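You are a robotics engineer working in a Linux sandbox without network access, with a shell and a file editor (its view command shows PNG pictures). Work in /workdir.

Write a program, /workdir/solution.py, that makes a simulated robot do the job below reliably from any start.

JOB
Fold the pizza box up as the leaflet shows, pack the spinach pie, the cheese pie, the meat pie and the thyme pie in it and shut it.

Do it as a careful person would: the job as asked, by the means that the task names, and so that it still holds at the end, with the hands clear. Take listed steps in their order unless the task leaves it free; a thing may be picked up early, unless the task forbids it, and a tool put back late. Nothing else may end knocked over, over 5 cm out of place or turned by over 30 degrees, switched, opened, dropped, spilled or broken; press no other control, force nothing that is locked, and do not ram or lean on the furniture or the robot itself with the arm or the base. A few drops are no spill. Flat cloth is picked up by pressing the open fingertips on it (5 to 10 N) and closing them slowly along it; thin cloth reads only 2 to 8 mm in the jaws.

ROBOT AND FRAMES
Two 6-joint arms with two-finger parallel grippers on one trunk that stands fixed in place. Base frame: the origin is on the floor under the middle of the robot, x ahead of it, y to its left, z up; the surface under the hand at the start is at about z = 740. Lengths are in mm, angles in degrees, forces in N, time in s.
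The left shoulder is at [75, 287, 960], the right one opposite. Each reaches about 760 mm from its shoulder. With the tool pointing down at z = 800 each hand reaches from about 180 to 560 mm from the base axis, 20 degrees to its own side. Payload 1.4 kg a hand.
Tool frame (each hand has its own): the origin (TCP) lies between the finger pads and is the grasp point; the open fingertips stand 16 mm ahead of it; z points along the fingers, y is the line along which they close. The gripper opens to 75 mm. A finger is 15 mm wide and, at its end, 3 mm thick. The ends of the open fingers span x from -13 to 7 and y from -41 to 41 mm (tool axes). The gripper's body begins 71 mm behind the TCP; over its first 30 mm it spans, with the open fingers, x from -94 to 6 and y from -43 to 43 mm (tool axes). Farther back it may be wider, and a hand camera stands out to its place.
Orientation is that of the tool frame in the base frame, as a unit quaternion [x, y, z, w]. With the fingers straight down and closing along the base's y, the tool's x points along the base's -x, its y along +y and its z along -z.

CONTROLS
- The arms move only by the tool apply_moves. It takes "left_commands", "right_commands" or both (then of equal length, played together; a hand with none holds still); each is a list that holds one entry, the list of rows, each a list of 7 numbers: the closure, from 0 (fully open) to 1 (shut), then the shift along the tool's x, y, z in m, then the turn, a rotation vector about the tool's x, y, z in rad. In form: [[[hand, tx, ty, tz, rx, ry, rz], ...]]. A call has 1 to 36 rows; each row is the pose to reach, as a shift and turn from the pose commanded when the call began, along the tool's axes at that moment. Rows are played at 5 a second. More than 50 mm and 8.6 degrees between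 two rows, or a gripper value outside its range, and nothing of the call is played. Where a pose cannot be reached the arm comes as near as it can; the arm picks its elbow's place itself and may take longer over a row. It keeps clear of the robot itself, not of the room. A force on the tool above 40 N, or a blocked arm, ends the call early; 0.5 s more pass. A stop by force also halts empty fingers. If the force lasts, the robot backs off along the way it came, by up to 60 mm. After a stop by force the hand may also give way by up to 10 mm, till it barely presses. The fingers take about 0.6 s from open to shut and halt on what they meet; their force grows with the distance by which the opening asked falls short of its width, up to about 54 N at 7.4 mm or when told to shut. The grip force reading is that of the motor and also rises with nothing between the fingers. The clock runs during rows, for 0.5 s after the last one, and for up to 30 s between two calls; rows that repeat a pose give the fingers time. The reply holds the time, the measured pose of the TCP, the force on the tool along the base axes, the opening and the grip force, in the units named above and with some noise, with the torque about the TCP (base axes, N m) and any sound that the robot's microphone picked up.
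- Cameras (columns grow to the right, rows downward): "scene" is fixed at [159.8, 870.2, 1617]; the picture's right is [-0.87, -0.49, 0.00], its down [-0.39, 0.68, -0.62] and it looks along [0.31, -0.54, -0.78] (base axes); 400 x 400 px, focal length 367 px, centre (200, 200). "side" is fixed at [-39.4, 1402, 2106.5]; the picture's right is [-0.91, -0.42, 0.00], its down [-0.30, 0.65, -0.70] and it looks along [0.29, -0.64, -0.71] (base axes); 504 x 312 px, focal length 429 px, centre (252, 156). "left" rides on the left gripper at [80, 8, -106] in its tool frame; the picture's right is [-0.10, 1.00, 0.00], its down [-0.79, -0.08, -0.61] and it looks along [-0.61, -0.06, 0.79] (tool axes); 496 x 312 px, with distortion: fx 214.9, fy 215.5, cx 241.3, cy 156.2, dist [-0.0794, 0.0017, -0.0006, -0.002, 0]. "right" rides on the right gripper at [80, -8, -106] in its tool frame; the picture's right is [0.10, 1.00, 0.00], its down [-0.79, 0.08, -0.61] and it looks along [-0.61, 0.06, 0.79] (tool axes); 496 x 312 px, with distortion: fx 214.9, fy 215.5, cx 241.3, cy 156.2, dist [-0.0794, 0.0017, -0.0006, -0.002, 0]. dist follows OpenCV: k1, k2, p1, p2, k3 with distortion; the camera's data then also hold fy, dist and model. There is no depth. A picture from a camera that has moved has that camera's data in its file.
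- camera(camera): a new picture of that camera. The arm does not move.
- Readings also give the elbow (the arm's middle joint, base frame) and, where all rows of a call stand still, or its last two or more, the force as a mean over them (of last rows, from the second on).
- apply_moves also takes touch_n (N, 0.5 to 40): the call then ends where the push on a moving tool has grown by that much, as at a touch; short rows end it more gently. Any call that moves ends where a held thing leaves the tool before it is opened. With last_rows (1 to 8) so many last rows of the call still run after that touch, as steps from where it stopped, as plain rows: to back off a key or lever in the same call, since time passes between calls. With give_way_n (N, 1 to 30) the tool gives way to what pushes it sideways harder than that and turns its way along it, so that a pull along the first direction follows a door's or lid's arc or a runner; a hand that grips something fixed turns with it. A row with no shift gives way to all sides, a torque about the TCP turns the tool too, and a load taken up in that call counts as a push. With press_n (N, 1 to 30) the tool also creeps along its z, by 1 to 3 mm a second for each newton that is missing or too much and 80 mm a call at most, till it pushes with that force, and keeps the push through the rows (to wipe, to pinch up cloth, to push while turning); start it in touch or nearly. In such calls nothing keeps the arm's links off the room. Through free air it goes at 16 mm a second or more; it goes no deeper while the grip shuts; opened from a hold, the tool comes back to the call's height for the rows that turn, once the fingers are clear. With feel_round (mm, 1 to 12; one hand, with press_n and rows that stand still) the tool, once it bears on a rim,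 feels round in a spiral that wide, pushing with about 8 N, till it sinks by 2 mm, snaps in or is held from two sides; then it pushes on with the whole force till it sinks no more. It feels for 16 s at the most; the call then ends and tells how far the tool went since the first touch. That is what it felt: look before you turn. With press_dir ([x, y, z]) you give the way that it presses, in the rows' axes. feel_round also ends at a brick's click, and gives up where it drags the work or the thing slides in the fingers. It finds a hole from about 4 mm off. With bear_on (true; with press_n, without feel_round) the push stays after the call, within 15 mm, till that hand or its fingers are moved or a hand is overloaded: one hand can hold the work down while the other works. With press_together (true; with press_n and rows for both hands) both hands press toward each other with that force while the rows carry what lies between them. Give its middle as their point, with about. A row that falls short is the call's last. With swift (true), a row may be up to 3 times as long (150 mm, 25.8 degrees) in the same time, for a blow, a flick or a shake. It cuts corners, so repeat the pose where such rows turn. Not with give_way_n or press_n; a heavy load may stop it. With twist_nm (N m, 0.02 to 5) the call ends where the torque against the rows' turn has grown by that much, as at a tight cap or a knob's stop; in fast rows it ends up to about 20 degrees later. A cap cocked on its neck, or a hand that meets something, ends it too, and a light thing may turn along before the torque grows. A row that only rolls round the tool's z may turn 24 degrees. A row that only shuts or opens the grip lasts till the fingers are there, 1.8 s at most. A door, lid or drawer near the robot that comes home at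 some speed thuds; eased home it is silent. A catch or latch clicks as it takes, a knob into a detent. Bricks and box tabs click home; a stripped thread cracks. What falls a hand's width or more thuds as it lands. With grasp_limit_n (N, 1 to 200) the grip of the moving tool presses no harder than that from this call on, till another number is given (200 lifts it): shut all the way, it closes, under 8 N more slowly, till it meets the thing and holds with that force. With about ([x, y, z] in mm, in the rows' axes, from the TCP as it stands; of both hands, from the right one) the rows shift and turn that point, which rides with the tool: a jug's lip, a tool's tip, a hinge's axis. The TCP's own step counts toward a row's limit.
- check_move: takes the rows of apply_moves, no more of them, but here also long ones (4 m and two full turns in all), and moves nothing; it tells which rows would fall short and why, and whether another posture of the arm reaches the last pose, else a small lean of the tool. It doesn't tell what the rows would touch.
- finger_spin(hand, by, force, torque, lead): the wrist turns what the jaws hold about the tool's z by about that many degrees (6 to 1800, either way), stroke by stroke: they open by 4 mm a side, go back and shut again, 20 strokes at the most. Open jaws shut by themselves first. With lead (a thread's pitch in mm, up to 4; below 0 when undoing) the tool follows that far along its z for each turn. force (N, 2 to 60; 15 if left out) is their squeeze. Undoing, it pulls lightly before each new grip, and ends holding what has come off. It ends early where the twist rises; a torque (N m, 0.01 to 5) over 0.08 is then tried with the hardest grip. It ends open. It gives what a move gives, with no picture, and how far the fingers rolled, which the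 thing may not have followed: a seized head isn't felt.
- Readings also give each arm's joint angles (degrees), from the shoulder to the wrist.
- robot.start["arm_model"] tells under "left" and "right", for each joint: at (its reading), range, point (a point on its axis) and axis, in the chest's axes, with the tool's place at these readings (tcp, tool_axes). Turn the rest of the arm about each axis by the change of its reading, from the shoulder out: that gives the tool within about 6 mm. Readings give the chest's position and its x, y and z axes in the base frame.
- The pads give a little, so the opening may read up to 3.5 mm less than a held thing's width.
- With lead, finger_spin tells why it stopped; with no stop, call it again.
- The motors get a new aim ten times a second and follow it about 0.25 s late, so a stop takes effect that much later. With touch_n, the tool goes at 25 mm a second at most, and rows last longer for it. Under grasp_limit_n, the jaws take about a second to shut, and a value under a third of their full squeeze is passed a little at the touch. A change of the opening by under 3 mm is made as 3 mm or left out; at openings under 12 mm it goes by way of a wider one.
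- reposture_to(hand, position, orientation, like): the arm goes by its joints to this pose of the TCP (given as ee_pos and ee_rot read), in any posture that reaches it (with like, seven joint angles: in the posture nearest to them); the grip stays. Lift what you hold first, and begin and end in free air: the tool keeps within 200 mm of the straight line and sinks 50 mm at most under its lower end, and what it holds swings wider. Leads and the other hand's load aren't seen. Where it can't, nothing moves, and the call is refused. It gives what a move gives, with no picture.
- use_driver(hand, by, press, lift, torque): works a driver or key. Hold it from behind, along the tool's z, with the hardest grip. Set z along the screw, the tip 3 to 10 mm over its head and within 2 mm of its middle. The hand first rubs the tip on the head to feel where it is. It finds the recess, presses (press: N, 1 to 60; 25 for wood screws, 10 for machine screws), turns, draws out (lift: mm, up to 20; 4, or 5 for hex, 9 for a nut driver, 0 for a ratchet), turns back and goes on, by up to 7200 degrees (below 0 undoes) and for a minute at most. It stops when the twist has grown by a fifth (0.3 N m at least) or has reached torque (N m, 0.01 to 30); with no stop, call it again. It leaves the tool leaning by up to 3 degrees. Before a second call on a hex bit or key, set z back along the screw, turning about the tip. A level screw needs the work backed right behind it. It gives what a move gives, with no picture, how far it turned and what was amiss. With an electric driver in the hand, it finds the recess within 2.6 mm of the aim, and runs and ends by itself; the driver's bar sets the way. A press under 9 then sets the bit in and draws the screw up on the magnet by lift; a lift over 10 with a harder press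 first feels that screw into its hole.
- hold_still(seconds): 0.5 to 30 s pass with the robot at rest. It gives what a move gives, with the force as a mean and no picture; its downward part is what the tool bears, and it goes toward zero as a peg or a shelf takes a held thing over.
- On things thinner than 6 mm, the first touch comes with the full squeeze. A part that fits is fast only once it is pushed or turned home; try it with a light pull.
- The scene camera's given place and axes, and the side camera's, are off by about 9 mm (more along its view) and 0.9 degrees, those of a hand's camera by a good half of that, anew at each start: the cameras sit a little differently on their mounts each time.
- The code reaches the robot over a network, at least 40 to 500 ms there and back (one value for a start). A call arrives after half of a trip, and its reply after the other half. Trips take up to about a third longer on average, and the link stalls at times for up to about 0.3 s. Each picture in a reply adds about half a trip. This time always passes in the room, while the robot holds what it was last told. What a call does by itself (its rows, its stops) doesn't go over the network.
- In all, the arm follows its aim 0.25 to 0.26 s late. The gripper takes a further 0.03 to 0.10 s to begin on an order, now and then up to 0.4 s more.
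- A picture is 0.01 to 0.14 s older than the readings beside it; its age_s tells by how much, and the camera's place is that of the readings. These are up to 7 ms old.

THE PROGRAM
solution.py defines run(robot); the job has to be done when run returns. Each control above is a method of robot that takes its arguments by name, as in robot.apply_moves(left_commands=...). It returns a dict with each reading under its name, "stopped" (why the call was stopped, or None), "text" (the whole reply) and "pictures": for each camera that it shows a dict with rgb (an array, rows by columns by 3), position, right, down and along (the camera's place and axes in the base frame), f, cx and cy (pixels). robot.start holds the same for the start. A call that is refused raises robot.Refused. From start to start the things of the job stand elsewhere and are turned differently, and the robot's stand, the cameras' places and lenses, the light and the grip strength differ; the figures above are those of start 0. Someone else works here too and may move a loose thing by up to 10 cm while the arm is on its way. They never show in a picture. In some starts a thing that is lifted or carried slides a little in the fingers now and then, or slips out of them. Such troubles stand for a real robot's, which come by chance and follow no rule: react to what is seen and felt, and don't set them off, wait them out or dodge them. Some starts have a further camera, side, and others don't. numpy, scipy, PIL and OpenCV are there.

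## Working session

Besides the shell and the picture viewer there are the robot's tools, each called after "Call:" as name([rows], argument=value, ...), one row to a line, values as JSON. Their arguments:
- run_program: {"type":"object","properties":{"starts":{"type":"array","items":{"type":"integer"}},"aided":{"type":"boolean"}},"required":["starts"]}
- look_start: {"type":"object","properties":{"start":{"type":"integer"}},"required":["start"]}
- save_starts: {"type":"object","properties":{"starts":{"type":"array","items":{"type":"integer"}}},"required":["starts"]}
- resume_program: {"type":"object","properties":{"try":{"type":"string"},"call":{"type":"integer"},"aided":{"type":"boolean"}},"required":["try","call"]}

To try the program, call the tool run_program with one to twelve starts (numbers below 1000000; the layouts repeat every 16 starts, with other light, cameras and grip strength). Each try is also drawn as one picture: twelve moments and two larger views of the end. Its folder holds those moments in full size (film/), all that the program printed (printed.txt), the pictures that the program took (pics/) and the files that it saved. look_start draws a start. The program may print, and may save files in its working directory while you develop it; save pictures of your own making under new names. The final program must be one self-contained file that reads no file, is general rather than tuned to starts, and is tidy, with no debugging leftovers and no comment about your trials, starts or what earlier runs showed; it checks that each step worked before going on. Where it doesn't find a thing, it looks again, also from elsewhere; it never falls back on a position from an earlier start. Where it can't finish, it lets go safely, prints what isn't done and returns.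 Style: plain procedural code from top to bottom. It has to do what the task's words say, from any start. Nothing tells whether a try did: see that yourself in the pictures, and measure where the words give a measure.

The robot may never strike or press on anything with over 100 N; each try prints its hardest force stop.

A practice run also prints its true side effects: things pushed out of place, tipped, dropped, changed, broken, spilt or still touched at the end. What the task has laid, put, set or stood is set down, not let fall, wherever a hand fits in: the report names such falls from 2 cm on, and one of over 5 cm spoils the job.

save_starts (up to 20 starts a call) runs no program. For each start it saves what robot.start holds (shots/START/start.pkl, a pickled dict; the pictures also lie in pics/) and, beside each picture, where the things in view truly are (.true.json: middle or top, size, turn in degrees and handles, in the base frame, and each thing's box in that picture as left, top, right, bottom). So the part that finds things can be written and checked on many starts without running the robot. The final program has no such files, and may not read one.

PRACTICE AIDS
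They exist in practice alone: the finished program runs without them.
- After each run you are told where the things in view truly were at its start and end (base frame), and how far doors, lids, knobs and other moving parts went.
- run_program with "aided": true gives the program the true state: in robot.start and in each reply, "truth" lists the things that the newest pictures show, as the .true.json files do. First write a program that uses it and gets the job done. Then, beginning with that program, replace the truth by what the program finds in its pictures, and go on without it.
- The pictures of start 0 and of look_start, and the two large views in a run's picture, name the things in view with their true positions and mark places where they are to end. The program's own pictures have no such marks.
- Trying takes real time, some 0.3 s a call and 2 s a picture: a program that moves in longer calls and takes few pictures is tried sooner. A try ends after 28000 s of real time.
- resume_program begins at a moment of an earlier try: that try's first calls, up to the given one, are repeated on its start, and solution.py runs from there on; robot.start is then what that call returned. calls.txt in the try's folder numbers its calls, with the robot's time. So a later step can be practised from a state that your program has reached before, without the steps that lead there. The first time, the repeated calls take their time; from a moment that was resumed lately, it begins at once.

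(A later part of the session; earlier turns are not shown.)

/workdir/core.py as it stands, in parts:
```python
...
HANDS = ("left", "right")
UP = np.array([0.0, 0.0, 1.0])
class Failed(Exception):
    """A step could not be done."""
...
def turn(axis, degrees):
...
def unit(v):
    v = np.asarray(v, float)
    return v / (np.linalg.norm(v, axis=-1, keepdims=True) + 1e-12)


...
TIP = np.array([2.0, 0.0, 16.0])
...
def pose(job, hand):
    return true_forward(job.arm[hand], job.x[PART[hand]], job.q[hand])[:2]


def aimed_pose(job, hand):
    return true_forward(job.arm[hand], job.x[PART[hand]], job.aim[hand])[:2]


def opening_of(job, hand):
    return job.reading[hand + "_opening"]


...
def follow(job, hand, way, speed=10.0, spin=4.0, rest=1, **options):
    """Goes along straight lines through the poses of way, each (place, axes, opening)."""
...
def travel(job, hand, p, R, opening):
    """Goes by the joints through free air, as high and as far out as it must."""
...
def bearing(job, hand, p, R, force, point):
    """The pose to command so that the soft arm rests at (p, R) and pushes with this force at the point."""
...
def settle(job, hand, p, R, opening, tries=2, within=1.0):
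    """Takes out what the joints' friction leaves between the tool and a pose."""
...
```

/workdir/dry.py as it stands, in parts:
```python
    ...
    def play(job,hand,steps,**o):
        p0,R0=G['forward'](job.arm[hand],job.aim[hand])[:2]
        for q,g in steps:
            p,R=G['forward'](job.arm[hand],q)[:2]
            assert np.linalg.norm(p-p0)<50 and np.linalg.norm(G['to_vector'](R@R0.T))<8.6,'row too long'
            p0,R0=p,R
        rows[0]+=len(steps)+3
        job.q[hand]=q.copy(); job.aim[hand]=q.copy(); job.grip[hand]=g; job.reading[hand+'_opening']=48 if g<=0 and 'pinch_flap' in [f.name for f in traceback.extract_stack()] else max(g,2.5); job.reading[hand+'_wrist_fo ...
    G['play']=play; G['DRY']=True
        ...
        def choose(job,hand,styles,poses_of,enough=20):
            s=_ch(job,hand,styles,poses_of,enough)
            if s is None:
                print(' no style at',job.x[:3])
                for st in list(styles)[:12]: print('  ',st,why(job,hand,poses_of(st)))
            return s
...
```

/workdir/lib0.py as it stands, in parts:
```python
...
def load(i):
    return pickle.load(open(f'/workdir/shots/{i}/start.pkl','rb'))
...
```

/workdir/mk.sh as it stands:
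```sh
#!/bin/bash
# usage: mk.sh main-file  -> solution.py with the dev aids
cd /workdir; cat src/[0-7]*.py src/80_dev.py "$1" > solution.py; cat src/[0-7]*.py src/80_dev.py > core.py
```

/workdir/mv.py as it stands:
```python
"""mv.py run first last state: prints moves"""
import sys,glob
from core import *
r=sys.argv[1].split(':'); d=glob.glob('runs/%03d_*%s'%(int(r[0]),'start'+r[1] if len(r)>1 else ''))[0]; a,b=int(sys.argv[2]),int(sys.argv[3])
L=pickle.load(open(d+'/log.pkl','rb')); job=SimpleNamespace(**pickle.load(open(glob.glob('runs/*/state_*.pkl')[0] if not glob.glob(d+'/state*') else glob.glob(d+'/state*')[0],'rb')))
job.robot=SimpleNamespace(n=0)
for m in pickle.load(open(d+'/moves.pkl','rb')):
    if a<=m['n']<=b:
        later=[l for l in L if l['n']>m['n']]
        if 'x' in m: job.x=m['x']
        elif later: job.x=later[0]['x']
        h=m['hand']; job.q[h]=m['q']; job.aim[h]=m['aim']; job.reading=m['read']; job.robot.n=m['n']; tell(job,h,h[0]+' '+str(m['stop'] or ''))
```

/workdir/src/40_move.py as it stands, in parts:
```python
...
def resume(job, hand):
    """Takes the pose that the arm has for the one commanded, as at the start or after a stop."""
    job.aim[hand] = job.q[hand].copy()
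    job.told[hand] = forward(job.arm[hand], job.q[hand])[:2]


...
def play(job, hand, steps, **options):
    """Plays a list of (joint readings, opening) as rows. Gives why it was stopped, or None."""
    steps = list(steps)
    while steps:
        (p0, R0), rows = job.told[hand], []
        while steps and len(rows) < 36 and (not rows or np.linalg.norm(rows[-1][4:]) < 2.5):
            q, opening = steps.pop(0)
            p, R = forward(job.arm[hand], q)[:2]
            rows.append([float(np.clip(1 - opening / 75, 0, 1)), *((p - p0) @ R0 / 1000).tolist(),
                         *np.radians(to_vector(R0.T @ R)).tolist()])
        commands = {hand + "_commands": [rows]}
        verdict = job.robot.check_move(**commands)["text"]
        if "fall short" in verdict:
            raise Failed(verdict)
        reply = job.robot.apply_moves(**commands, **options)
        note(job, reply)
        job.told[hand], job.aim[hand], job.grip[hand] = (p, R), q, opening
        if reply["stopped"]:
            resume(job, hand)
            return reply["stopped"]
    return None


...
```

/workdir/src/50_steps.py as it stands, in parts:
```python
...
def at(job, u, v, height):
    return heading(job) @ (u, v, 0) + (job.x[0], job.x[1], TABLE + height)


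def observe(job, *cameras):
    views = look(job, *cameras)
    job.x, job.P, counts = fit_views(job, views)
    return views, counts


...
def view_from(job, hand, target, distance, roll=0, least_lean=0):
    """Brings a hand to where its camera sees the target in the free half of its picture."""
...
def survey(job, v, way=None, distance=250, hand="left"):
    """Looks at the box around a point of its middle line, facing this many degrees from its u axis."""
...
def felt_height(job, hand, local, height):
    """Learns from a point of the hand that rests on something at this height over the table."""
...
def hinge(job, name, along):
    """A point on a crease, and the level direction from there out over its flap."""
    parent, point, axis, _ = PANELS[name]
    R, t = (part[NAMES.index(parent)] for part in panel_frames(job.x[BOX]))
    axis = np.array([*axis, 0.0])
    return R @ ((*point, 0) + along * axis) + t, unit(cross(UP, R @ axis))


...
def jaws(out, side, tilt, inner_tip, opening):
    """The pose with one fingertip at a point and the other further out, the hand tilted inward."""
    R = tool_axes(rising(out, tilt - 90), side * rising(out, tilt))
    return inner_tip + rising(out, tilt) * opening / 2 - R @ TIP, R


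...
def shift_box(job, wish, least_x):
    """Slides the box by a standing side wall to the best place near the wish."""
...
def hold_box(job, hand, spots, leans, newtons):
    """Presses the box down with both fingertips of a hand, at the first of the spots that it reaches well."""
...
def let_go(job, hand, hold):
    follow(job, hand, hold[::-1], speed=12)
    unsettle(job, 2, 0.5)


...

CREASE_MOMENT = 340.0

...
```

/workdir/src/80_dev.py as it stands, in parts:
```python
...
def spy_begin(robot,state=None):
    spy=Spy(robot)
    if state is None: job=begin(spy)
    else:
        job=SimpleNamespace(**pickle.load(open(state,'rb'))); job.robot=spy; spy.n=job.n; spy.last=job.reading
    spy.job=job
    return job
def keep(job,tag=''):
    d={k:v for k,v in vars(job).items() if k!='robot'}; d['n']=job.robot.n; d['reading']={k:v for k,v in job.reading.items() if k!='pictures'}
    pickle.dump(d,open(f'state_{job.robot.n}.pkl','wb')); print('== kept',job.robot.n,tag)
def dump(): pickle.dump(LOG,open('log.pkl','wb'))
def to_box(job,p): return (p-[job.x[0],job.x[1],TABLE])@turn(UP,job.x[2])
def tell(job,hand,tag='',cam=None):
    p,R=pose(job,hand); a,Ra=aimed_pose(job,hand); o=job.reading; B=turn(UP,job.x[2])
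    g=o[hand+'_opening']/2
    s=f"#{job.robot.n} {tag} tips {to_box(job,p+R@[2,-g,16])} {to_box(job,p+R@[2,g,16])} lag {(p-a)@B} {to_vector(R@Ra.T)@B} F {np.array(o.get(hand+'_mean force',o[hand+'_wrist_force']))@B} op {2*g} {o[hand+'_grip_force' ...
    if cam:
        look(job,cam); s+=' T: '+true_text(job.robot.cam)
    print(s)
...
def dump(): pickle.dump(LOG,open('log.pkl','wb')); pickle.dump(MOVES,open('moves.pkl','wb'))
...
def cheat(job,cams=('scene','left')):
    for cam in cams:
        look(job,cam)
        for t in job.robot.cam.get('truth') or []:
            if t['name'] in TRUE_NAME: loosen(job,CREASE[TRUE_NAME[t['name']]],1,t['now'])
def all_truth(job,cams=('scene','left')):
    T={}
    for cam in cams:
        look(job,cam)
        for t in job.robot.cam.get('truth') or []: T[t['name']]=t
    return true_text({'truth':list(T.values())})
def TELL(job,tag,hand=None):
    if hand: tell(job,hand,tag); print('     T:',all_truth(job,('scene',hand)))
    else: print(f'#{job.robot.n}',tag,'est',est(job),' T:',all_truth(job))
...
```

```bash
cd /workdir && cut -c1-190 runs/029_start10/printed.txt | head -64 | sed 's/  */ /g'; grep -E "crease|stand|CHEAT" runs/029_start9/printed.txt | cut -c1-200
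```

```text
tray 4 [ 628. -112. 753.2]
 #39 ns pinch tilt 44/45 ui 0 op 49.2/16 F -4,16 x0.15 true 47 -> est 21 true 23 at [418.8 198.5 7.4]
 #66 ns stand tilt 36/38 ui -27 op 2.0/58 F 1,1 x0.00 true 126 -> est 73 true 72 at [420.8 198. 7.5]
== kept 78 
#97 shift ('near side', 40, 1) goal [395. 230. 2.] est [396. 229.9 1.6] ns=73 T: ns=71.9 fs=1.1 | [398.0, 227.0, 741.0] 1.0 tilt 0
 #120 fs pinch tilt 45/45 ui -1 op 48.2/16 F -4,15 x0.00 true 49 -> est 22 true 23 at [394.3 228.9 1.3]
 #153 fs stand tilt 63/62 ui -29 op 2.2/58 F -1,4 x0.00 true 150 -> est 87 true 87 at [392.6 226.1 1.5]
== kept 165 
 #182 ns crease 148 inset 53 last 31.7 lean 28 tilt 30/32 ui -48 op 74.2/0 F -1,11 x0.09 true 80 -> est 82 true 80 at [393.3 224.8 1.8]
== kept 192 
== kept 208 walls
#216 hold tips [ -48.8 -206.9 1.7] [ -75.5 -182.8 1.7] lag [32.7 36.7 40. ] [ 8.1 -7.4 0.1] F [-2. -3.1 16.3] op 36.0 0.1
 T: fbe=-14.8 fw=1.1 nw=0.9 | [395.0, 224.0, 742.0] 1.0 tilt 0
#229 near back ear (-1, 0) op 2.4 tips [-73.1 66.3 35.2] [-71.2 67.6 35.2] lag [2.5 6.5 2.2] [ 0.9 -0.5 1.2] F [-1.2 3.3 2.4] op 2.4 26.3
 T: nbe=145.1 ns=90.2 ffe=-14.5 fs=86.6 fbe=-14.8 | [394.0, 224.0, 742.0] 1.0 tilt 0
#239 near back ear est [392.9 225.1 2. ] fs=88 ns=82 nbe=88 T: nbe=85.1 ns=79.8 fbe=-14.8 ffe=-14.5 nw=0.9 | [394.0, 224.0, 742.0] 1.0 tilt 0
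== kept 243 
#254 far back ear (1, 0) op 2.4 tips [71.9 63. 35.2] [69.9 64.4 35.2] lag [-0.7 3.4 2.2] [ 0.4 0.2 -0.1] F [-0.1 2. 1.5] op 2.4 25.4
 T: fbe=145.8 fs=91.6 nbe=85.1 ffe=-14.5 ns=79.8 | [395.0, 224.0, 742.0] 1.0 tilt 0
#264 far back ear est [394. 226.3 1.9] fs=90 ns=80 ffe=-15 fbe=89 nbe=85 lid=-1 T: fbe=84.9 fs=87.0 nbe=85.1 ffe=-14.5 | [395.0, 224.0, 742.0] 1.0 tilt 0
== kept 268 
#279 far front ear (1, 28) op 2.4 tips [ 70.1 -60.1 33.9] [ 72.1 -58.7 33.9] lag [-0.8 0.7 0.9] [0.3 0.2 0.5] F [0.7 0. 0.1] op 2.4 26.1
 T: ffe=145.4 fs=89.0 front=1.0 fbe=84.9 ns=79.8 back=-1.4 nbe=85.1 | [395.0, 224.0, 743.0] 1.0 tilt 1
#289 far front ear est [393.7 225.9 1.8] fs=91 ns=81 ffe=89 fbe=85 nbe=85 T: ffe=85.2 fs=87.2 ns=79.8 fbe=84.9 nbe=85.0 | [395.0, 224.0, 742.0] 1.0 tilt 0
== kept 293 
#318 near front ear (-1, 0) op 2.4 tips [-70.4 -60.5 34.5] [-72.4 -59.2 34.4] lag [4.1 0.2 1.4] [ 0.3 -1.2 -0.2] F [-0.6 1.1 0.6] op 2.4 24.5
 T: nfe=145.9 ns=88.1 ffe=85.2 nbe=85.0 fs=87.2 back=-0.9 fbe=84.8 | [395.0, 224.0, 743.0] 1.0 tilt 1
#328 near front ear est [394.6 225.2 1.8] fs=89 ns=80 ffe=86 nfe=88 fbe=85 nbe=85 T: nfe=85.5 ffe=85.2 ns=80.0 fs=87.2 nbe=85.0 fbe=84.8 | [395.0, 224.0, 742.0] 1.0 tilt 0
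== kept 332 
== kept 336 ears
 #361 inner pinch tilt 20/22 ui -8 op 53.4/17 F 2,25 x0.01 true 16 -> est 3 true 2 at [394.7 226.5 1.8]
 #392 inner pinch tilt 17/17 ui -9 op 54.8/16 F 4,23 x0.01 true 13 -> est 5 true 3 at [395. 225.5 1.8]
 #423 inner pinch tilt 20/22 ui -4 op 48.0/17 F 2,24 x0.01 true 25 -> est 8 true 8 at [395.1 226.2 1.8]
 #454 inner pinch tilt 21/22 ui -3 op 47.6/16 F 2,23 x-0.03 true 30 -> est 11 true 12 at [394.9 225.9 1.8]
 #485 inner pinch tilt 20/22 ui -4 op 47.2/16 F 2,23 x-0.03 true 34 -> est 14 true 15 at [394.9 226.1 1.8]
 #516 inner pinch tilt 20/22 ui -4 op 46.6/16 F 2,24 x-0.01 true 38 -> est 17 true 18 at [395.1 226.2 1.8]
 #549 inner pinch tilt 20/22 ui -3 op 45.6/16 F 2,24 x-0.01 true 42 -> est 19 true 20 at [395.1 225.5 1.7]
 #582 inner pinch tilt 20/22 ui -4 op 44.8/17 F 2,24 x-0.05 true 44 -> est 20 true 22 at [395.2 225.6 1.8]
== kept 594 inner
#613 shift ('near side', 40, 1) goal [385. 120. 6.] est [387.1 122.1 6.2] fs=91 ns=79 ffe=86 nfe=86 fbe=84 nbe=85 front=-1 top=-1 inner=21 fw=1 T: ns=80.1 fs=86.8 nbe=84.3 fbe=84.1 nfe=
#623 hold tips [-11.3 41.2 -0.1] [ 5.2 73. -0.2] lag [ 43.9 -20.7 37. ] [-4.2 -8.6 -0.2] F [ 3.4 -2. 20.7] op 35.8 0.0
 T: fbe=84.1 nbe=84.3 fs=86.8 ns=80.0 ffe=84.4 nfe=84.6 inner=21.7 | [386.0, 119.0, 741.0] 6.0 tilt 0
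== kept 625 held
#633 front start (45, -1, 15) tips [ -44.5 -223.3 1.3] [ -44.7 -221.8 2.3] lag [ 1.3 2.2 11.1] [ 1.8 -0.2 0.2] F [-1.5 -3.3 6.9] op 1.8 0.0
 T: inner=21.7 fbe=84.1 nbe=84.3 fs=86.8 ns=80.0 nfe=84.6 ffe=84.4 | [386.0, 119.0, 741.0] 6.0 tilt 0
#637 front tips [ -45.9 -182.2 52.6] [ -46.2 -180.7 53.6] lag [ -5.6 -8. -10.1] [-2. 1.4 -0.7] F [-0.7 -1.7 -1.2] op 1.8 0.0
 T: inner=38.4 top=8.9 fbe=84.1 nbe=84.3 front=18.8 nfe=84.6 fs=86.8 ns=80.0 ffe=84.4 | [386.0, 119.0, 741.0] 6.0 tilt 0
#641 front tips [ -45.9 -140.1 87.5] [ -46.1 -138.5 88.3] lag [ -5.5 -10.1 -9.2] [-2. 1.2 -0.5] F [-1.9 -1.8 -1.5] op 1.8 0.0
 T: inner=35.4 top=8.2 fbe=84.1 nfe=84.6 nbe=84.3 front=53.0 fs=86.5 ns=80.0 ffe=84.8 | [386.0, 119.0, 741.0] 6.0 tilt 0
#645 front tips [ -43.7 -102.8 90. ] [-45.7 -74.7 97.5] lag [-1.5 -5.5 0.6] [-0.7 -0. -0. ] F [-3. -3.3 0.8] op 29.2 0.1
 T: inner=34.0 top=7.1 fbe=84.1 nfe=90.5 nbe=84.3 front=90.2 fs=85.6 ns=79.5 ffe=89.7 | [386.0, 119.0, 741.0] 6.0 tilt 0
#649 front tips [ -51. -127.7 56.5] [-51.9 -65.5 58.2] lag [ 2.8 -7.3 3.2] [-1.1 -0.7 0. ] F [-0.7 -1.7 0.9] op 62.2 0.2
 T: nfe=85.5 inner=23.6 top=2.0 front=67.0 fbe=84.1 nbe=84.3 fs=85.6 ns=79.5 ffe=86.4 | [386.0, 119.0, 741.0] 6.0 tilt 0
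#653 front tips [ -61.5 -142.7 35.6] [-61.8 -80.9 30.4] lag [ 1.5 -0.6 4.5] [ 0.2 -0.3 -0.1] F [ 0.8 -0.1 0.4] op 62.0 0.9
 T: nfe=85.5 top=1.9 front=59.2 inner=24.4 fbe=84.1 nbe=84.3 fs=85.6 ns=79.5 ffe=85.3 | [386.0, 119.0, 741.0] 6.0 tilt 0
#657 front tips [ -63.3 -134.2 27.5] [-63.3 -93.6 23.2] lag [ -2.2 -11.6 11.8] [-2.2 0.6 -0.3] F [-0.7 -1.1 4.4] op 40.8 1.2
 T: nfe=85.5 front=62.4 top=3.2 inner=27.4 fbe=84.1 nbe=84.3 fs=85.4 ns=79.5 ffe=85.6 | [386.0, 119.0, 741.0] 6.0 tilt 0
#661 front tips [ -61.7 -115.4 32.5] [ -61.6 -101.6 31.5] lag [ -9.3 -11.2 22. ] [-2.6 2. -0.3] F [-4.5 -4. 10.9] op 13.8 2.9
 T: nfe=86.6 top=-2.6 front=81.9 inner=11.6 fbe=84.1 nbe=84.3 fs=84.8 ns=71.4 ffe=88.4 | [386.0, 120.0, 741.0] 6.0 tilt 0
#665 front shut tips [ -60.2 -106. 33.6] [ -60.2 -100.8 33.5] lag [-14.3 -7.1 15.9] [-1.5 3.2 -0.3] F [-3.9 -3.2 8.4] op 5.2 58.0
 T: nfe=89.9 top=-1.7 front=90.5 fbe=84.1 nbe=84.3 fs=84.7 ns=70.9 ffe=90.0 | [386.0, 120.0, 741.0] 6.0 tilt 0
#669 front open tips [ -62. -123.7 34.8] [-61.8 -83.6 33.6] lag [-16. -7.3 16.6] [-1.7 3.4 -0.2] F [-0.5 -0.9 0.1] op 40.2 0.0
 T: nfe=85.5 top=1.0 front=73.7 inner=12.5 fbe=84.1 nbe=84.3 fs=84.7 ns=70.9 ffe=87.1 | [386.0, 120.0, 741.0] 6.0 tilt 0
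 #677 stopped in row 4 (left hand): the arm was blocked (arm near the other arm); the commanded pose is now the measured one []
  #109 fs stand tilt 62/62 ui -28 op 2.2/60 F -1,4 x0.00 true 148 -> est 86 true 86 at [366.5 171.    0.1]
  #223 ns stand tilt 36/38 ui -27 op 2.1/60 F -0,2 x0.00 true 126 -> est 73 true 72 at [391.5 230.3   2.5]
  #250 ns crease 148 inset 54 last 31.9 lean 28 tilt 29/32 ui -50 op 74.2/0 F -1,13 x0.07 true 80 -> est 81 true 78 at [391.6 230.6   2.5]
```

```bash
cd /workdir && python3 - <<'E'
s=open('src/50_steps.py').read()
a=s.index('CREASE_MOMENT = 340.0')
s=s[:a]+'''CREASE_MOMENT = 320.0


def toward(degrees):
    """The direction of a panel, inward and upward, that has been turned this far up from lying flat."""
    return np.array([-np.cos(np.radians(degrees)), np.sin(np.radians(degrees))])


def rolling_stage(front, roll, depth):
    """Where the pushing fingertip is at these angles, how it pushes, the hand's tilt and the jaws' opening."""
    wall = front + roll
    tilt = np.interp(wall, (20, 70, 110, 190), (-8, -18, -18, 0))
    knee, face = 53.2 * toward(front) + 6.7 * toward(front + roll / 2), max(wall, 105 + tilt)
    edge = knee + 52 * toward(wall)
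    tip = edge - depth * toward(face) - np.interp(wall, (20, 90, 150, 200), (3.5, 5, 5, 1.5)) * toward(face + 90)
    if front < 90:
        force = min(front / 12, 1) * CREASE_MOMENT / 105 * toward(front + roll / 2 + 90) \\
            - np.interp(front, (25, 65), (7, 0.5)) * unit(edge)
    else:
        force = np.interp(roll, (16, 40), (0.4, 1)) * CREASE_MOMENT / (52 - depth) * toward(min(wall, 170) + 90)
        force *= (1, np.interp(wall, (210, 265), (1, 0.1)))
    opening = np.interp(wall, (100, 165), (3, 52)) if wall < 180 else tip[0] + np.interp(wall, (180, 212), (13, 1.5))
    return SimpleNamespace(wall=wall, tip=tip, force=force, tilt=tilt, opening=opening)


def rolling_pose(job, style, stage, back=0.0):
    """The hand's pose at a stage of the roll, its push and the point where that acts."""
    along, side, swing = style
    crease, out = hinge(job, "front", along)
    point = crease + (back - stage.tip[0]) * out + stage.tip[1] * UP
    p, R = jaws(out, side, stage.tilt, point, stage.opening)
    lean = turn(out, swing)
    return point + lean @ (p - point), lean @ R, stage.force[1] * UP - stage.force[0] * out, point


def roll_front(job):
    """Lifts the front wall by the edge of its inner wall, rolls that over the ears and squeezes the two together."""
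    hand = "right"
    plan = [rolling_stage(f, min(f * 1.5, 18), np.interp(f, (40, 75), (1.5, 19))) for f in np.arange(0, 90, 4.0)]
    plan += [rolling_stage(90, r, 19) for r in np.arange(20, 172, 5.0)]

    def poses_of(style):
        return [(*rolling_pose(job, style, stage)[:2], stage.opening) for stage in plan[::6] + plan[-1:]]

    styles = [(along, side, swing) for swing in (0, 15, 28) for along in (0, 22) for side in (1, -1)]
    style = choose(job, hand, styles, poses_of, 15)
    if style is None:
        raise Failed("the front wall is out of reach")
    travel(job, hand, rolling_pose(job, style, plan[0], 7)[0] + 70 * UP, rolling_pose(job, style, plan[0])[1], 3)
    observe(job, hand)
    p, R = rolling_pose(job, style, plan[0], 7)[:2]
    follow(job, hand, [(p + 7 * UP, R, 0)], grasp_limit_n=200)
    settle(job, hand, p + 7 * UP, R, 0, within=1.5)
    aim, axes = aimed_pose(job, hand)
    follow(job, hand, [(aim - 12 * UP, axes, 0)], speed=3)
    felt_height(job, hand, TIP, 1.0)
    TELL(job, 'front start %s' % (style,), hand)
    p, R, force, point = rolling_pose(job, style, plan[0])
    follow(job, hand, [(*bearing(job, hand, p, R, force - 3 * UP, point), 0)], speed=5, rest=3)
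    TELL(job, 'front push', hand)
    trim = np.zeros(3)
    for part in [plan[:5], plan[5:11], plan[11:17], plan[17:23]] + [plan[k:k + 3] for k in range(23, len(plan), 3)]:
        way = []
        for stage in part:
            p, R, force, point = rolling_pose(job, style, stage)
            aim, axes = bearing(job, hand, p, R, force, point)
            way.append((aim + trim, axes, stage.opening))
        follow(job, hand, way, speed=9)
        if 85 < stage.wall < 215:
            now, axes = pose(job, hand)
            trim += 0.6 * (point - now - axes @ (TIP - (0, style[1] * opening_of(job, hand) / 2, 0)))
        TELL(job, 'wall %.0f plan %s trim %s' % (stage.wall, to_box(job, point), trim), hand)
    p, R, force, point = rolling_pose(job, style, rolling_stage(90, 180, 19))
    follow(job, hand, [(*bearing(job, hand, p, R, force, point), 0)], rest=12)
    TELL(job, 'front shut', hand)
    follow(job, hand, [(p, R, 0), (p, R, 40)], rest=5)
    TELL(job, 'front open', hand)
    follow(job, hand, [(p + 70 * UP, R, 40)])
'''
open('src/50_steps.py','w').write(s)
s=open('src/80_dev.py').read()
s=s.replace("""    if hand: tell(job,hand,tag); print('     T:',all_truth(job,('scene',hand)))""","""    if hand: tell(job,hand,tag); print('     T:',' '.join(w for w in all_truth(job,('scene',hand)).split('|')[0].split() if not getattr(job,'only',None) or w.split('=')[0] in job.only))""")
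open('src/80_dev.py','w').write(s)
E
cat > e17.py <<'E'
def run(robot):
    job=spy_begin(robot,'/workdir/runs/029_start10/state_336.pkl'); job.only=('front','top','inner','ns','fs')
    try:
        shift_box(job,(385,120,6),330)
        hold=hold_box(job,'left',[(0,55)],(0,10,20),22); TELL(job,'hold','left'); keep(job,'held')
        roll_front(job)
        view_from(job,'right',at(job,0,-330,0),330)
        let_go(job,'left',hold); cheat(job); survey(job,0,-90); TELL(job,'end'); keep(job,'front')
    except Failed as e: print("FAILED",e,[(f.name,f.lineno) for f in traceback.extract_tb(e.__traceback__)])
    finally: dump()
import traceback,sys
E
./mk.sh e17.py; python3 dry.py 10 -vv
```

```text
10 dry ok, seconds 27.6 cpu 0
   shift ('near side', 40, 1) goal [385. 120.   6.] [385. 120.   6.]
FAILED the left hand does not find the box under it [('run', 1308), ('hold_box', 1091)]
```

```bash
cd /workdir && sed -i "s/job.reading\[hand+'_wrist_force'\]=\[0,0,19\]/job.reading[hand+'_wrist_force']=job.reading[hand+'_mean force']=[0,0,19]/" dry.py; python3 dry.py 10 -vv | cut -c1-150
```

```text
10 dry ok, seconds 75.0 cpu 1
   shift ('near side', 40, 1) goal [385. 120.   6.] [385. 120.   6.]
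   hold [385. 120.   6.]
   front start (22, -1, 28) [385. 120.   6.]
   front push [385. 120.   6.]
   wall 34 plan [ -22.  -205.8   46.9] trim [0. 0. 0.] [385. 120.   6.]
   wall 58 plan [ -22.  -178.6   83.3] trim [0. 0. 0.] [385. 120.   6.]
   wall 82 plan [ -22.  -138.2   93.5] trim [0. 0. 0.] [385. 120.   6.]
   wall 106 plan [-22.  -98.4  94.4] trim [ 1.  -7.4 -2.8] [385. 120.   6.]
   wall 120 plan [-22.  -87.7  92.3] trim [  5.4 -15.7  -2.4] [385. 120.   6.]
   wall 135 plan [-22.  -79.2  87.8] trim [ 12.1 -15.4   5.6] [385. 120.   6.]
   wall 150 plan [-22.  -72.2  81.3] trim [17.6 -6.3 16.1] [385. 120.   6.]
   wall 165 plan [-22.  -66.7  72.4] trim [22.1  7.2 26. ] [385. 120.   6.]
   wall 180 plan [-22.  -63.9  62.3] trim [24.2 14.7 30.8] [385. 120.   6.]
   wall 195 plan [-22.  -63.9  52. ] trim [24.6 16.4 32. ] [385. 120.   6.]
   wall 210 plan [-22.  -66.5  42.8] trim [24.8 16.8 32. ] [385. 120.   6.]
   wall 225 plan [-22. -71.  35.] trim [24.8 16.8 32. ] [385. 120.   6.]
   wall 240 plan [-22.  -77.3  28.6] trim [24.8 16.8 32. ] [385. 120.   6.]
   wall 255 plan [-22.  -85.   24.1] trim [24.8 16.8 32. ] [385. 120.   6.]
   wall 260 plan [-22.  -87.7  23. ] trim [24.8 16.8 32. ] [385. 120.   6.]
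   front shut [385. 120.   6.]
   front open [385. 120.   6.]
   end [385. 120.   6.]
```

Call:
resume_program(try="029_start10", call=336, aided=true)

```text
start 10: the program ran to its end; ended at 514 s after 128 calls; force stops 1, the hardest at 40 N; side effects: none; picture: runs/030_start10/film.png
truly, at the start (base frame, mm): pizza box middle [417.0, 198.0, 741.0], turned 7.0 degrees; spinach pie middle [574.0, -129.0, 754.0], turned -25.0 degrees; pizza box inside top [416.0, 199.0, 743.0], turned 7.0 degrees; cheese pie middle [683.0, -93.0, 753.0], turned 147.0 degrees; meat pie middle [640.0, -171.0, 753.0], turned -34.0 degrees; thyme pie middle [615.0, -55.0, 753.0], turned -21.0 degrees; pizza box left side middle [294.0, 183.0, 741.0], turned to 0.0 degrees (shut 90.0, open 0.0); pizza box left front ear middle [310.0, 56.0, 741.0], turned to -0.0 degrees (shut 90.0, open 0.0); pizza box front wall middle [432.0, 70.0, 741.0], turned to -0.0 degrees (shut 90.0, open 0.0); pizza box wall top middle [436.0, 41.0, 741.0], turned to -0.0 degrees (shut 90.0, open 0.0); pizza box left back ear middle [279.0, 309.0, 741.0], turned to 0.0 degrees (shut 90.0, open 0.0); pizza box back wall middle [401.0, 325.0, 741.0], turned to -0.0 degrees (shut 90.0, open 0.0); pizza box inner wall middle [439.0, 12.0, 741.0], turned to 0.0 degrees (shut 90.0, open 0.0); pizza box right side middle [539.0, 213.0, 741.0], turned to 0.0 degrees (shut 90.0, open 0.0); red tin middle [460.0, -680.0, 760.0], turned -96.0 degrees; pizza box right front ear middle [554.0, 86.0, 741.0], turned to -0.0 degrees (shut 90.0, open 0.0)
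truly, at the end (base frame, mm): pizza box middle [385.0, 126.0, 741.0], turned 6.0 degrees; spinach pie middle [574.0, -129.0, 754.0], turned -25.0 degrees; pizza box inside top [385.0, 128.0, 743.0], turned 6.0 degrees; cheese pie middle [683.0, -93.0, 753.0], turned 147.0 degrees; meat pie middle [640.0, -171.0, 753.0], turned -34.0 degrees; thyme pie middle [615.0, -55.0, 753.0], turned -21.0 degrees; pizza box right side middle [482.0, 136.0, 768.0], turned to 86.8 degrees (shut 90.0, open 0.0); pizza box right front ear middle [464.0, 33.0, 770.0], turned to 84.9 degrees (shut 90.0, open 0.0); pizza box left side middle [284.0, 116.0, 768.0], turned to 79.9 degrees (shut 90.0, open 0.0); pizza box left front ear middle [323.0, 19.0, 773.0], turned to 85.2 degrees (shut 90.0, open 0.0); pizza box right back ear middle [443.0, 234.0, 770.0], turned to 84.5 degrees (shut 90.0, open 0.0); pizza box front wall middle [398.0, -2.0, 742.0], turned to 0.6 degrees (shut 90.0, open 0.0); pizza box left back ear middle [303.0, 219.0, 773.0], turned to 84.7 degrees (shut 90.0, open 0.0); pizza box wall top middle [401.0, -31.0, 742.0], turned to 0.2 degrees (shut 90.0, open 0.0); pizza box back wall middle [372.0, 254.0, 742.0], turned to 0.2 degrees (shut 90.0, open 0.0); pizza box inner wall middle [404.0, -60.0, 743.0], turned to 0.4 degrees (shut 90.0, open 0.0)
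truly, parts that move: pizza box left side turns from 90 (shut) to 0 (open) degrees: 0 at the start, 0 to 126.1 on the way, 79.9 at the end; pizza box left front ear turns from 90 (shut) to 0 (open) degrees: -0 at the start, -0 to 145.9 on the way, 85.2 at the end; pizza box front wall turns from 90 (shut) to 0 (open) degrees: -0 at the start, -1.7 to 1 on the way, 0.6 at the end; pizza box wall top turns from 90 (shut) to 0 (open) degrees: -0 at the start, -0.3 to 0.4 on the way, 0.2 at the end; pizza box left back ear turns from 90 (shut) to 0 (open) degrees: 0 at the start, -0.3 to 145.1 on the way, 84.7 at the end; pizza box back wall turns from 90 (shut) to 0 (open) degrees: -0 at the start, -1.4 to 0.5 on the way, 0.2 at the end; pizza box inner wall turns from 90 (shut) to 0 (open) degrees: 0 at the start, 0 to 0.9 on the way, 0.4 at the end; pizza box right side turns from 90 (shut) to 0 (open) degrees: 0 at the start, 0 to 149.9 on the way, 86.8 at the end
.1 -77.9  77.3] lag [2.  0.2 4.3] [ 1.  -0.7  0.2] F [-1.  -0.3 -0.1] op 29.0 0.1
     T: front=0.7 fs=86.9 ns=80.0
#408 wall 150 plan [-22.  -72.2  81.3] trim [17.  -6.5 13.3] tips [ -29.6 -126.    56.8] [-33.5 -85.7  63.4] lag [0.6 0.3 2.7] [ 0.9 -0.3  0.2] F [-0.5 -1.2 -0.1] op 41.0 0.1
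     T: front=0.7 fs=86.9 ns=80.0
#412 wall 165 plan [-22.  -66.7  72.4] trim [22.2  6.9 23.6] tips [ -29.6 -139.4   52.6] [-33.  -88.   55.3] lag [-0.   0.4  2.2] [ 1.  -0.2  0.5] F [-0.1 -0.4  0.3] op 51.6 0.1
     T: front=0.7 fs=86.9 ns=79.9
#416 wall 180 plan [-22.  -63.9  62.3] trim [24.7 14.2 28.6] tips [ -25.4 -127.1   54.7] [-27.5 -75.5  53.9] lag [-0.3  0.2  2. ] [ 0.8 -0.   0.3] F [-0.8 -1.7  0.3] op 51.6 0.2
     T: front=0.7 fs=86.9 ns=79.9
#420 wall 195 plan [-22.  -63.9  52. ] trim [25.5 16.1 29.9] tips [ -22.5 -112.5   52. ] [-23.6 -67.   50. ] lag [-0.6  0.1  2.2] [0.7 0.2 0.4] F [-0.5  0.4 -0.1] op 45.6 0.1
     T: front=0.7 fs=86.9 ns=79.9
#424 wall 210 plan [-22.  -66.5  42.8] trim [25.7 16.9 29.3] tips [ -21.8 -105.3   45.4] [-22.4 -67.7  43.8] lag [-0.5 -0.4  3.4] [0.5 0.4 0. ] F [-0.1 -1.   0.2] op 37.6 0.0
     T: front=0.7 fs=86.9 ns=79.9
#428 wall 225 plan [-22. -71.  35.] trim [25.7 16.9 29.3] tips [-14.  -95.5  42.9] [-14.5 -63.9  42.5] lag [-0.3  0.7  1.3] [0.8 0.1 0.1] F [ 0.2  0.9 -0.1] op 31.6 0.1
     T: front=0.7 fs=86.9 ns=79.9
#432 wall 240 plan [-22.  -77.3  28.6] trim [25.7 16.9 29.3] tips [ -8.3 -89.7  43. ] [ -8.7 -62.1  43.1] lag [-1.7  1.2 -0.5] [0.5 0.5 0.2] F [0.8 0.9 0.8] op 27.6 0.0
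     T: front=0.7 fs=86.9 ns=79.9
#436 wall 255 plan [-22.  -85.   24.1] trim [25.7 16.9 29.3] tips [ -4.8 -83.7  43.8] [ -5.  -65.9  44.1] lag [-5.1  0.2 -3.7] [-0.2  1.1  0.2] F [ 0.6  0.1 -0.1] op 17.8 0.1
     T: front=0.7 fs=86.9 ns=79.9
#440 wall 260 plan [-22.  -87.7  23. ] trim [25.7 16.9 29.3] tips [  0.3 -80.4  46.9] [  0.1 -65.7  47.4] lag [-2.6  1.4 -2.4] [0.2 0.5 0.3] F [ 0.4  0.3 -0.3] op 14.8 0.1
     T: front=0.7 fs=86.9 ns=79.9
#444 front shut tips [-22.6 -88.1  20.2] [-22.6 -88.1  20.2] lag [-0.4  1.3 -1.7] [0.2 0.5 0.1] F [ 0.9  0.6 -0.1] op 0.0 44.0
     T: front=0.7 fs=86.8 ns=80.0
#448 front open tips [ -22.8 -115.4   19.5] [-23.  -75.4  20. ] lag [-0.8  2.7 -1.9] [0.6 0.5 0.3] F [ 0.3  0.1 -0.3] op 40.0 0.0
     T: fs=86.8 ns=80.0
#462 end est [384.4 124.9   6.1] fs=88 ns=80 ffe=85 nfe=85 fbe=84 nbe=85 front=1 lid=-1  T: fs=86.8 ffe=84.9 ns=79.9 nfe=85.2 fbe=84.5 nbe=84.7 | [385.0, 126.0, 741.0] 6.0 tilt 0
== kept 464 front
```

```bash
cd /workdir && head -16 runs/030_start10/printed.txt | cut -c1-250 | sed 's/  */ /g'; python3 mv.py 30 366 390 | cut -c1-220| sed 's/  */ /g'
```

```text
#355 shift ('near side', 40, 1) goal [385. 120. 6.] est [386.8 120.5 6.2] fs=89 ns=80 ffe=85 nfe=86 fbe=85 nbe=85 T: ns=80.1 nbe=85.0 fs=87.0 fbe=84.8 nfe=85.4 ffe=85.2 | [387.0, 118.0, 742.0] 6.0 tilt 0
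#365 hold tips [-11.5 40.1 0.3] [ 5.2 72.2 0.2] lag [ 43.6 -21.8 37.5] [-4.4 -8.7 -0.1] F [ 4. -1.9 20.2] op 36.2 0.0
 T: fs=86.9 ns=80.0
== kept 367 held
#376 front start (22, -1, 28) tips [ -21.1 -225.7 1.3] [ -21.1 -225.7 1.3] lag [0.5 1.9 9.5] [0.1 0. 0.3] F [-1.9 -1.8 7.4] op 0.0 44.2
 T: fs=86.9 ns=80.0
#380 front push tips [ -23.2 -212.9 2. ] [ -23.2 -212.9 2. ] lag [ 0.2 -21.7 -2.7] [-4.4 -0.2 -2. ] F [-0.7 -4.7 0.9] op 0.0 44.7
 T: fs=86.9 ns=80.0
 #384 stopped in row 2 (left hand): the force on the tool passed its limit at 40 N (the readings are from after the stop); the commanded pose is now the measured one []
#384 wall 34 plan [ -22. -205.8 46.9] trim [0. 0. 0.] tips [ -23. -214.6 2.2] [ -23.3 -210.7 2.8] lag [0. 0. 0.] [-0. -0. 0.] F [-0.1 0.3 0.7] op 4.0 0.1
 T: fs=86.9 ns=80.0
#388 wall 58 plan [ -22. -178.6 83.3] trim [0. 0. 0.] tips [ -23.4 -162.2 85.9] [ -24. -158.5 87.1] lag [-1.1 -1.4 -3.1] [ 0.3 0.2 -0.2] F [-1.4 0.2 -0.4] op 4.0 0.0
 T: fs=86.9 front=0.7 ns=80.0
#392 wall 82 plan [ -22. -138.2 93.5] trim [0. 0. 0.] tips [ -17.9 -126.7 102.8] [ -18.6 -123. 104.1] lag [ 0.3 -0.8 1. ] [ 0.8 -0. 0.2] F [-0.6 -0.8 -0.8] op 4.0 0.0
 T: fs=86.9 ns=80.0 front=0.7
#396 wall 106 plan [-22. -98.4 94.4] trim [ 1.2 -7.4 -4. ] tips [-21.3 -93.3 98.4] [-22.7 -85.9 101. ] lag [-0.3 -0.4 1.8] [ 0.9 -0.1 0.4] F [-0.7 0.4 0. ] op 8.0 0.1
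#369 r tips [ -22.1 -225.8 72.4] [ -22.3 -222.6 72.8] lag [-0.3 1.4 2.4] [ 0.1 -0. 0.5] F [ 0.5 -0.4 0. ] op 3.2 0.0
#372 r tips [ -22.5 -224.1 8.8] [ -22.5 -224.1 8.8] lag [-0.5 1.4 1.6] [0.2 0.2 0.2] F [-0.8 -0.2 0.4] op 0.0 45.2
#374 r tips [ -21.5 -225.4 7.2] [ -21.5 -225.4 7.2] lag [-0.1 1.7 1.5] [0.1 0.2 0.3] F [-0.3 -0.4 -0.1] op 0.0 44.7
#376 r tips [ -20.9 -225.2 3.1] [ -20.9 -225.2 3.1] lag [0.4 1.8 9.4] [0.1 0. 0.3] F [-1.9 -1.8 7.4] op 0.0 44.2
#380 r tips [ -23.2 -212.9 2. ] [ -23.2 -212.9 2. ] lag [ 0.2 -21.7 -2.7] [-4.4 -0.2 -2. ] F [-0.7 -4.7 0.9] op 0.0 44.7
#384 r stopped in row 2 (left hand): the force on the tool passed its limit at 40 N (the readings are from after the stop); the commanded pose is now the measured one tips [ -23. -214.6 2.2] [ -23.3 -210.7 2.8] la
#388 r tips [ -23.4 -162.2 85.9] [ -24. -158.5 87.1] lag [-1.1 -1.4 -3.1] [ 0.3 0.2 -0.2] F [-1.4 0.2 -0.4] op 4.0 0.0
```

```bash
cd /workdir && cat > t.py <<'E'
from core import *
for m in pickle.load(open('runs/030_start10/moves.pkl','rb')):
    if 376<=m['n']<=392 or m['n']>447: print(m['n'],m['hand'],m['read']['left_ee_pos'],m['read']['left_wrist_force'],m['aim']-m['q'])
for m in pickle.load(open('runs/029_start9/moves.pkl','rb')):
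    if 663<=m['n']: print(m['n'],m['hand'],m['read']['left_ee_pos'],m['read']['left_wrist_force'],m['aim']-m['q'])
E
python3 t.py
python3 - <<'E'
s=open('/workdir/src/50_steps.py').read()
s=s.replace("opening = np.interp(wall, (100, 165), (3, 52)) if wall < 180","opening = np.interp(wall, (95, 100, 165), (0, 14, 52)) if wall < 180")
open('/workdir/src/50_steps.py','w').write(s)
E
```

```text
376 right [380.1, 174.5, 757.2] [4.3, -1.4, 19.5] [-0.2  1.7  0.5 -2.1  0.1  0. ]
380 right [379.9, 174.6, 757.2] [4.6, -1.0, 20.6] [ 1.1  0.6 -0.7 -1.6 -4.1  1.3]
384 right [381.2, 177.1, 759.6] [1.4, 0.1, 1.2] [ 1.4 -7.8 -3.3  5.7 -7.   1.8]
388 right [381.7, 177.0, 759.5] [-0.1, -0.5, 1.6] [ 0.3 -0.2 -0.7  0.8  0.3 -0.2]
392 right [381.7, 177.0, 759.5] [1.0, -0.6, 1.0] [ 0.5  0.3 -0.5  0.6  0.9  0.1]
448 right [381.4, 177.1, 759.5] [0.6, -0.2, 0.5] [-0.  -0.3  0.2  0.2  0.8 -0. ]
452 right [381.4, 177.1, 759.5] [-0.2, 0.5, 1.2] [ 0.  -0.3 -0.3  0.4  0.8  0.1]
454 right [381.4, 177.0, 759.5] [0.2, -0.2, 1.6] [-0.1 -0.2 -0.5  0.7 -0.  -0.2]
456 left [408.7, 165.8, 868.3] [0.5, 0.0, -1.6] [ 0.1  5.9  1.3  1.8 -0.4  0.2]
460 left [387.5, 114.0, 876.1] [-0.8, 0.9, -0.5] [ 0.   0.4  0.2  0.  -0.1 -0.3]
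663 right [370.4, 192.2, 759.2] [2.4, -0.5, 22.0] [ 0.4  1.3  0.4 -3.5 -1.4  0.6]
667 right [373.6, 190.4, 760.5] [0.0, 0.1, 1.2] [ 0.1  2.9  1.  -6.7 -0.1 -0.1]
671 right [373.5, 190.5, 760.5] [-0.3, -0.5, -0.3] [-0.1  1.8  1.1 -5.8  1.3 -0. ]
675 right [373.3, 190.6, 760.5] [0.7, 0.1, 0.5] [-0.1  1.9  1.2 -6.3  1.4 -0. ]
679 right [373.1, 190.7, 760.5] [0.7, 1.0, 0.7] [ 0.7 -4.8  6.4 -5.8  1.4  0.7]
681 left [399.8, 181.3, 867.0] [-0.2, 1.3, -0.3] [0.2 5.4 1.7 1.5 0.1 0.4]
```

```bash
cd /workdir && python3 - <<'E'
s=open('src/40_move.py').read()
s=s.replace('''        if reply["stopped"]:
            resume(job, hand)
''','''        if reply["stopped"]:
            for each in HANDS:
                resume(job, each)
''')
open('src/40_move.py','w').write(s)
E
cat > e17.py <<'E'
def run(robot):
    job=spy_begin(robot,'/workdir/runs/030_start10/state_367.pkl'); job.only=('front','top','inner','ns')
    try:
        roll_front(job)
        view_from(job,'right',at(job,0,-330,0),330)
        resume(job,'left'); p,R=pose(job,'left'); 
        keep(job,'front')
    except Failed as e: print("FAILED",e,[(f.name,f.lineno) for f in traceback.extract_tb(e.__traceback__)])
    finally: dump()
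import traceback,sys
E
sed -i "s/        resume(job,'left'); p,R=pose(job,'left'); /        p,R=pose(job,'left'); follow(job,'left',[(p+8*UP,R,36),(p+70*UP,R,36)]); cheat(job); survey(job,0,-90); TELL(job,'end')/" e17.py; ./mk.sh e17.py; python3 dry.py 10
```

```text
10 dry ok, seconds 50.2 cpu 1
```

Call:
resume_program(try="030_start10", call=367, aided=true)

```text
start 10: the program ran to its end; ended at 481 s after 58 calls; force stops 0; side effects: pie box is still touched; picture: runs/031_start10/film.png
truly, at the start (base frame, mm): pizza box middle [417.0, 198.0, 741.0], turned 7.0 degrees; spinach pie middle [574.0, -129.0, 754.0], turned -25.0 degrees; pizza box inside top [416.0, 199.0, 743.0], turned 7.0 degrees; cheese pie middle [683.0, -93.0, 753.0], turned 147.0 degrees; meat pie middle [640.0, -171.0, 753.0], turned -34.0 degrees; thyme pie middle [615.0, -55.0, 753.0], turned -21.0 degrees; pizza box left side middle [294.0, 183.0, 741.0], turned to 0.0 degrees (shut 90.0, open 0.0); pizza box left front ear middle [310.0, 56.0, 741.0], turned to -0.0 degrees (shut 90.0, open 0.0); pizza box front wall middle [432.0, 70.0, 741.0], turned to -0.0 degrees (shut 90.0, open 0.0); pizza box wall top middle [436.0, 41.0, 741.0], turned to -0.0 degrees (shut 90.0, open 0.0); pizza box left back ear middle [279.0, 309.0, 741.0], turned to 0.0 degrees (shut 90.0, open 0.0); pizza box back wall middle [401.0, 325.0, 741.0], turned to -0.0 degrees (shut 90.0, open 0.0); pizza box inner wall middle [439.0, 12.0, 741.0], turned to 0.0 degrees (shut 90.0, open 0.0); pizza box right side middle [539.0, 213.0, 741.0], turned to 0.0 degrees (shut 90.0, open 0.0); red tin middle [460.0, -680.0, 760.0], turned -96.0 degrees; pizza box right front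 ear middle [554.0, 86.0, 741.0], turned to -0.0 degrees (shut 90.0, open 0.0)
truly, at the end (base frame, mm): pizza box middle [386.0, 118.0, 741.0], turned 6.0 degrees; spinach pie middle [574.0, -129.0, 754.0], turned -25.0 degrees; pizza box inside top [386.0, 120.0, 743.0], turned 6.0 degrees; cheese pie middle [683.0, -93.0, 753.0], turned 147.0 degrees; meat pie middle [640.0, -171.0, 753.0], turned -34.0 degrees; thyme pie middle [615.0, -55.0, 753.0], turned -21.0 degrees; pizza box left front ear middle [325.0, 11.0, 773.0], turned to 85.4 degrees (shut 90.0, open 0.0); pizza box back wall middle [373.0, 246.0, 741.0], turned to 0.1 degrees (shut 90.0, open 0.0); pizza box front wall middle [399.0, -9.0, 742.0], turned to 0.2 degrees (shut 90.0, open 0.0); pizza box right back ear middle [444.0, 226.0, 769.0], turned to 84.7 degrees (shut 90.0, open 0.0); pizza box left back ear middle [304.0, 211.0, 773.0], turned to 84.9 degrees (shut 90.0, open 0.0); pizza box wall top middle [402.0, -39.0, 742.0], turned to 0.1 degrees (shut 90.0, open 0.0); pizza box right front ear middle [465.0, 25.0, 770.0], turned to 85.1 degrees (shut 90.0, open 0.0); pizza box right side middle [484.0, 128.0, 768.0], turned to 86.9 degrees (shut 90.0, open 0.0); pizza box left side middle [286.0, 108.0, 768.0], turned to 80.0 degrees (shut 90.0, open 0.0); pizza box inner wall middle [405.0, -68.0, 742.0], turned to 0.3 degrees (shut 90.0, open 0.0)
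truly, parts that move: pizza box left side turns from 90 (shut) to 0 (open) degrees: 0 at the start, 0 to 89.4 on the way, 80 at the end; pizza box left front ear turns from 90 (shut) to 0 (open) degrees: -0 at the start, -0 to 85.5 on the way, 85.4 at the end; pizza box front wall turns from 90 (shut) to 0 (open) degrees: -0 at the start, -0 to 0.3 on the way, 0.2 at the end; pizza box wall top turns from 90 (shut) to 0 (open) degrees: -0 at the start, -0.3 to 0.2 on the way, 0.1 at the end; pizza box left back ear turns from 90 (shut) to 0 (open) degrees: 0 at the start, 0 to 85 on the way, 84.9 at the end; pizza box back wall turns from 90 (shut) to 0 (open) degrees: -0 at the start, -0.2 to 0.1 on the way, 0.1 at the end; pizza box inner wall turns from 90 (shut) to 0 (open) degrees: 0 at the start, 0 to 0.3 on the way, 0.3 at the end; pizza box right side turns from 90 (shut) to 0 (open) degrees: 0 at the start, 0 to 87.2 on the way, 86.9 at the end
5 -5.2  2.7] op 0.0 44.9
     T: ns=80.0
#382 wall 34 plan [ -22.  -205.8   46.9] trim [0. 0. 0.] tips [ -18.9 -172.8   58.8] [ -18.9 -172.8   58.8] lag [-3.5 -2.7 -4.1] [-0.9  0.5  0.1] F [1.1 0.4 0. ] op 0.0 44.9
     T: ns=80.0
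#386 wall 58 plan [ -22.  -178.6   83.3] trim [0. 0. 0.] tips [ -23.9 -158.5   86.8] [ -23.9 -158.5   86.8] lag [-1.1 -1.1 -3.2] [-0.3  0.2 -0.1] F [ 0.2 -0.2 -0.8] op 0.0 44.6
     T: ns=80.0
#390 wall 82 plan [ -22.  -138.2   93.5] trim [0. 0. 0.] tips [ -20.4 -124.1  103.3] [ -20.4 -124.1  103.3] lag [-1.7 -1.3  0.4] [-0.  -0.2  0.1] F [ 0.3 -0.2  1.2] op 0.0 45.1
     T: ns=80.0
#394 wall 106 plan [-22.  -98.4  94.4] trim [ 1.5 -6.8 -3. ] tips [ -20.3 -104.2   93.6] [-23.3 -86.8  99.5] lag [-0.8 -1.1  0.3] [-0.1 -0.2  0. ] F [-0.5 -0.8 -0.5] op 18.6 0.2
     T: ns=80.0
#398 wall 120 plan [-22.  -87.7  92.3] trim [  5.7 -14.9  -3.3] tips [-23.2 -97.4  84.6] [-27.4 -73.5  92.7] lag [ 0.2 -0.1  1.6] [ 0.1 -0.3  0. ] F [-1.6 -2.3 -0.4] op 25.6 0.1
     T: ns=80.0
#402 wall 135 plan [-22.  -79.2  87.8] trim [ 11.8 -14.1   4. ] tips [ -27.9 -112.7   66.7] [-32.3 -79.5  75.5] lag [ 0.9 -1.3  2.3] [ 0.4 -0.3  0. ] F [-0.8 -0.4  0.6] op 34.6 0.1
     T: ns=80.0
#406 wall 150 plan [-22.  -72.2  81.3] trim [17.2 -5.3 14.5] tips [ -28.3 -128.3   57.4] [-32.5 -85.8  63.9] lag [ 0.9 -0.5  2.1] [ 0.5 -0.4  0.4] F [-0.3 -0.6 -0.1] op 43.2 0.0
     T: ns=80.0
#410 wall 165 plan [-22.  -66.7  72.4] trim [22.6  8.3 24.7] tips [ -30.2 -140.2   53.2] [-33.4 -88.2  55.4] lag [-0.7 -1.2  1.4] [0.4 0.1 0.3] F [-0.9 -1.9  0.8] op 52.2 0.0
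     T: ns=80.0
#414 wall 180 plan [-22.  -63.9  62.3] trim [24.9 15.5 29.9] tips [ -25.2 -127.5   55.2] [-27.1 -75.3  53.6] lag [-0.5 -1.1  1.1] [ 0.1 -0.3  0.2] F [-3.  -1.7  0. ] op 52.2 0.1
     T: ns=80.0
#418 wall 195 plan [-22.  -63.9  52. ] trim [25.6 17.9 31.1] tips [ -22.8 -113.    52.6] [-23.7 -67.9  50. ] lag [-1.  -1.5  1.4] [-0.   0.3 -0. ] F [-0.5 -1.4 -0.4] op 45.2 0.1
     T: ns=80.0
#422 wall 210 plan [-22.  -66.5  42.8] trim [25.3 19.1 28.3] tips [ -21.  -106.    49.5] [-21.7 -68.4  47.5] lag [-0.1 -2.7  6.1] [-0.   0.1  0.1] F [ 0.1 -1.5  0.7] op 37.6 0.0
     T: ns=80.0
FAILED right hand would fall short: row 2 (row 2: the arm would meet the other arm; short by 3.0 mm and 1.0 degrees; no clear posture reaches the last pose from here; it does with the tool turned by [9.0, 12.0, 4.0] degrees about the base axes) [('run', 1308), ('roll_front', 1211), ('follow', 652), ('play', 1271), ('play', 629)]
```

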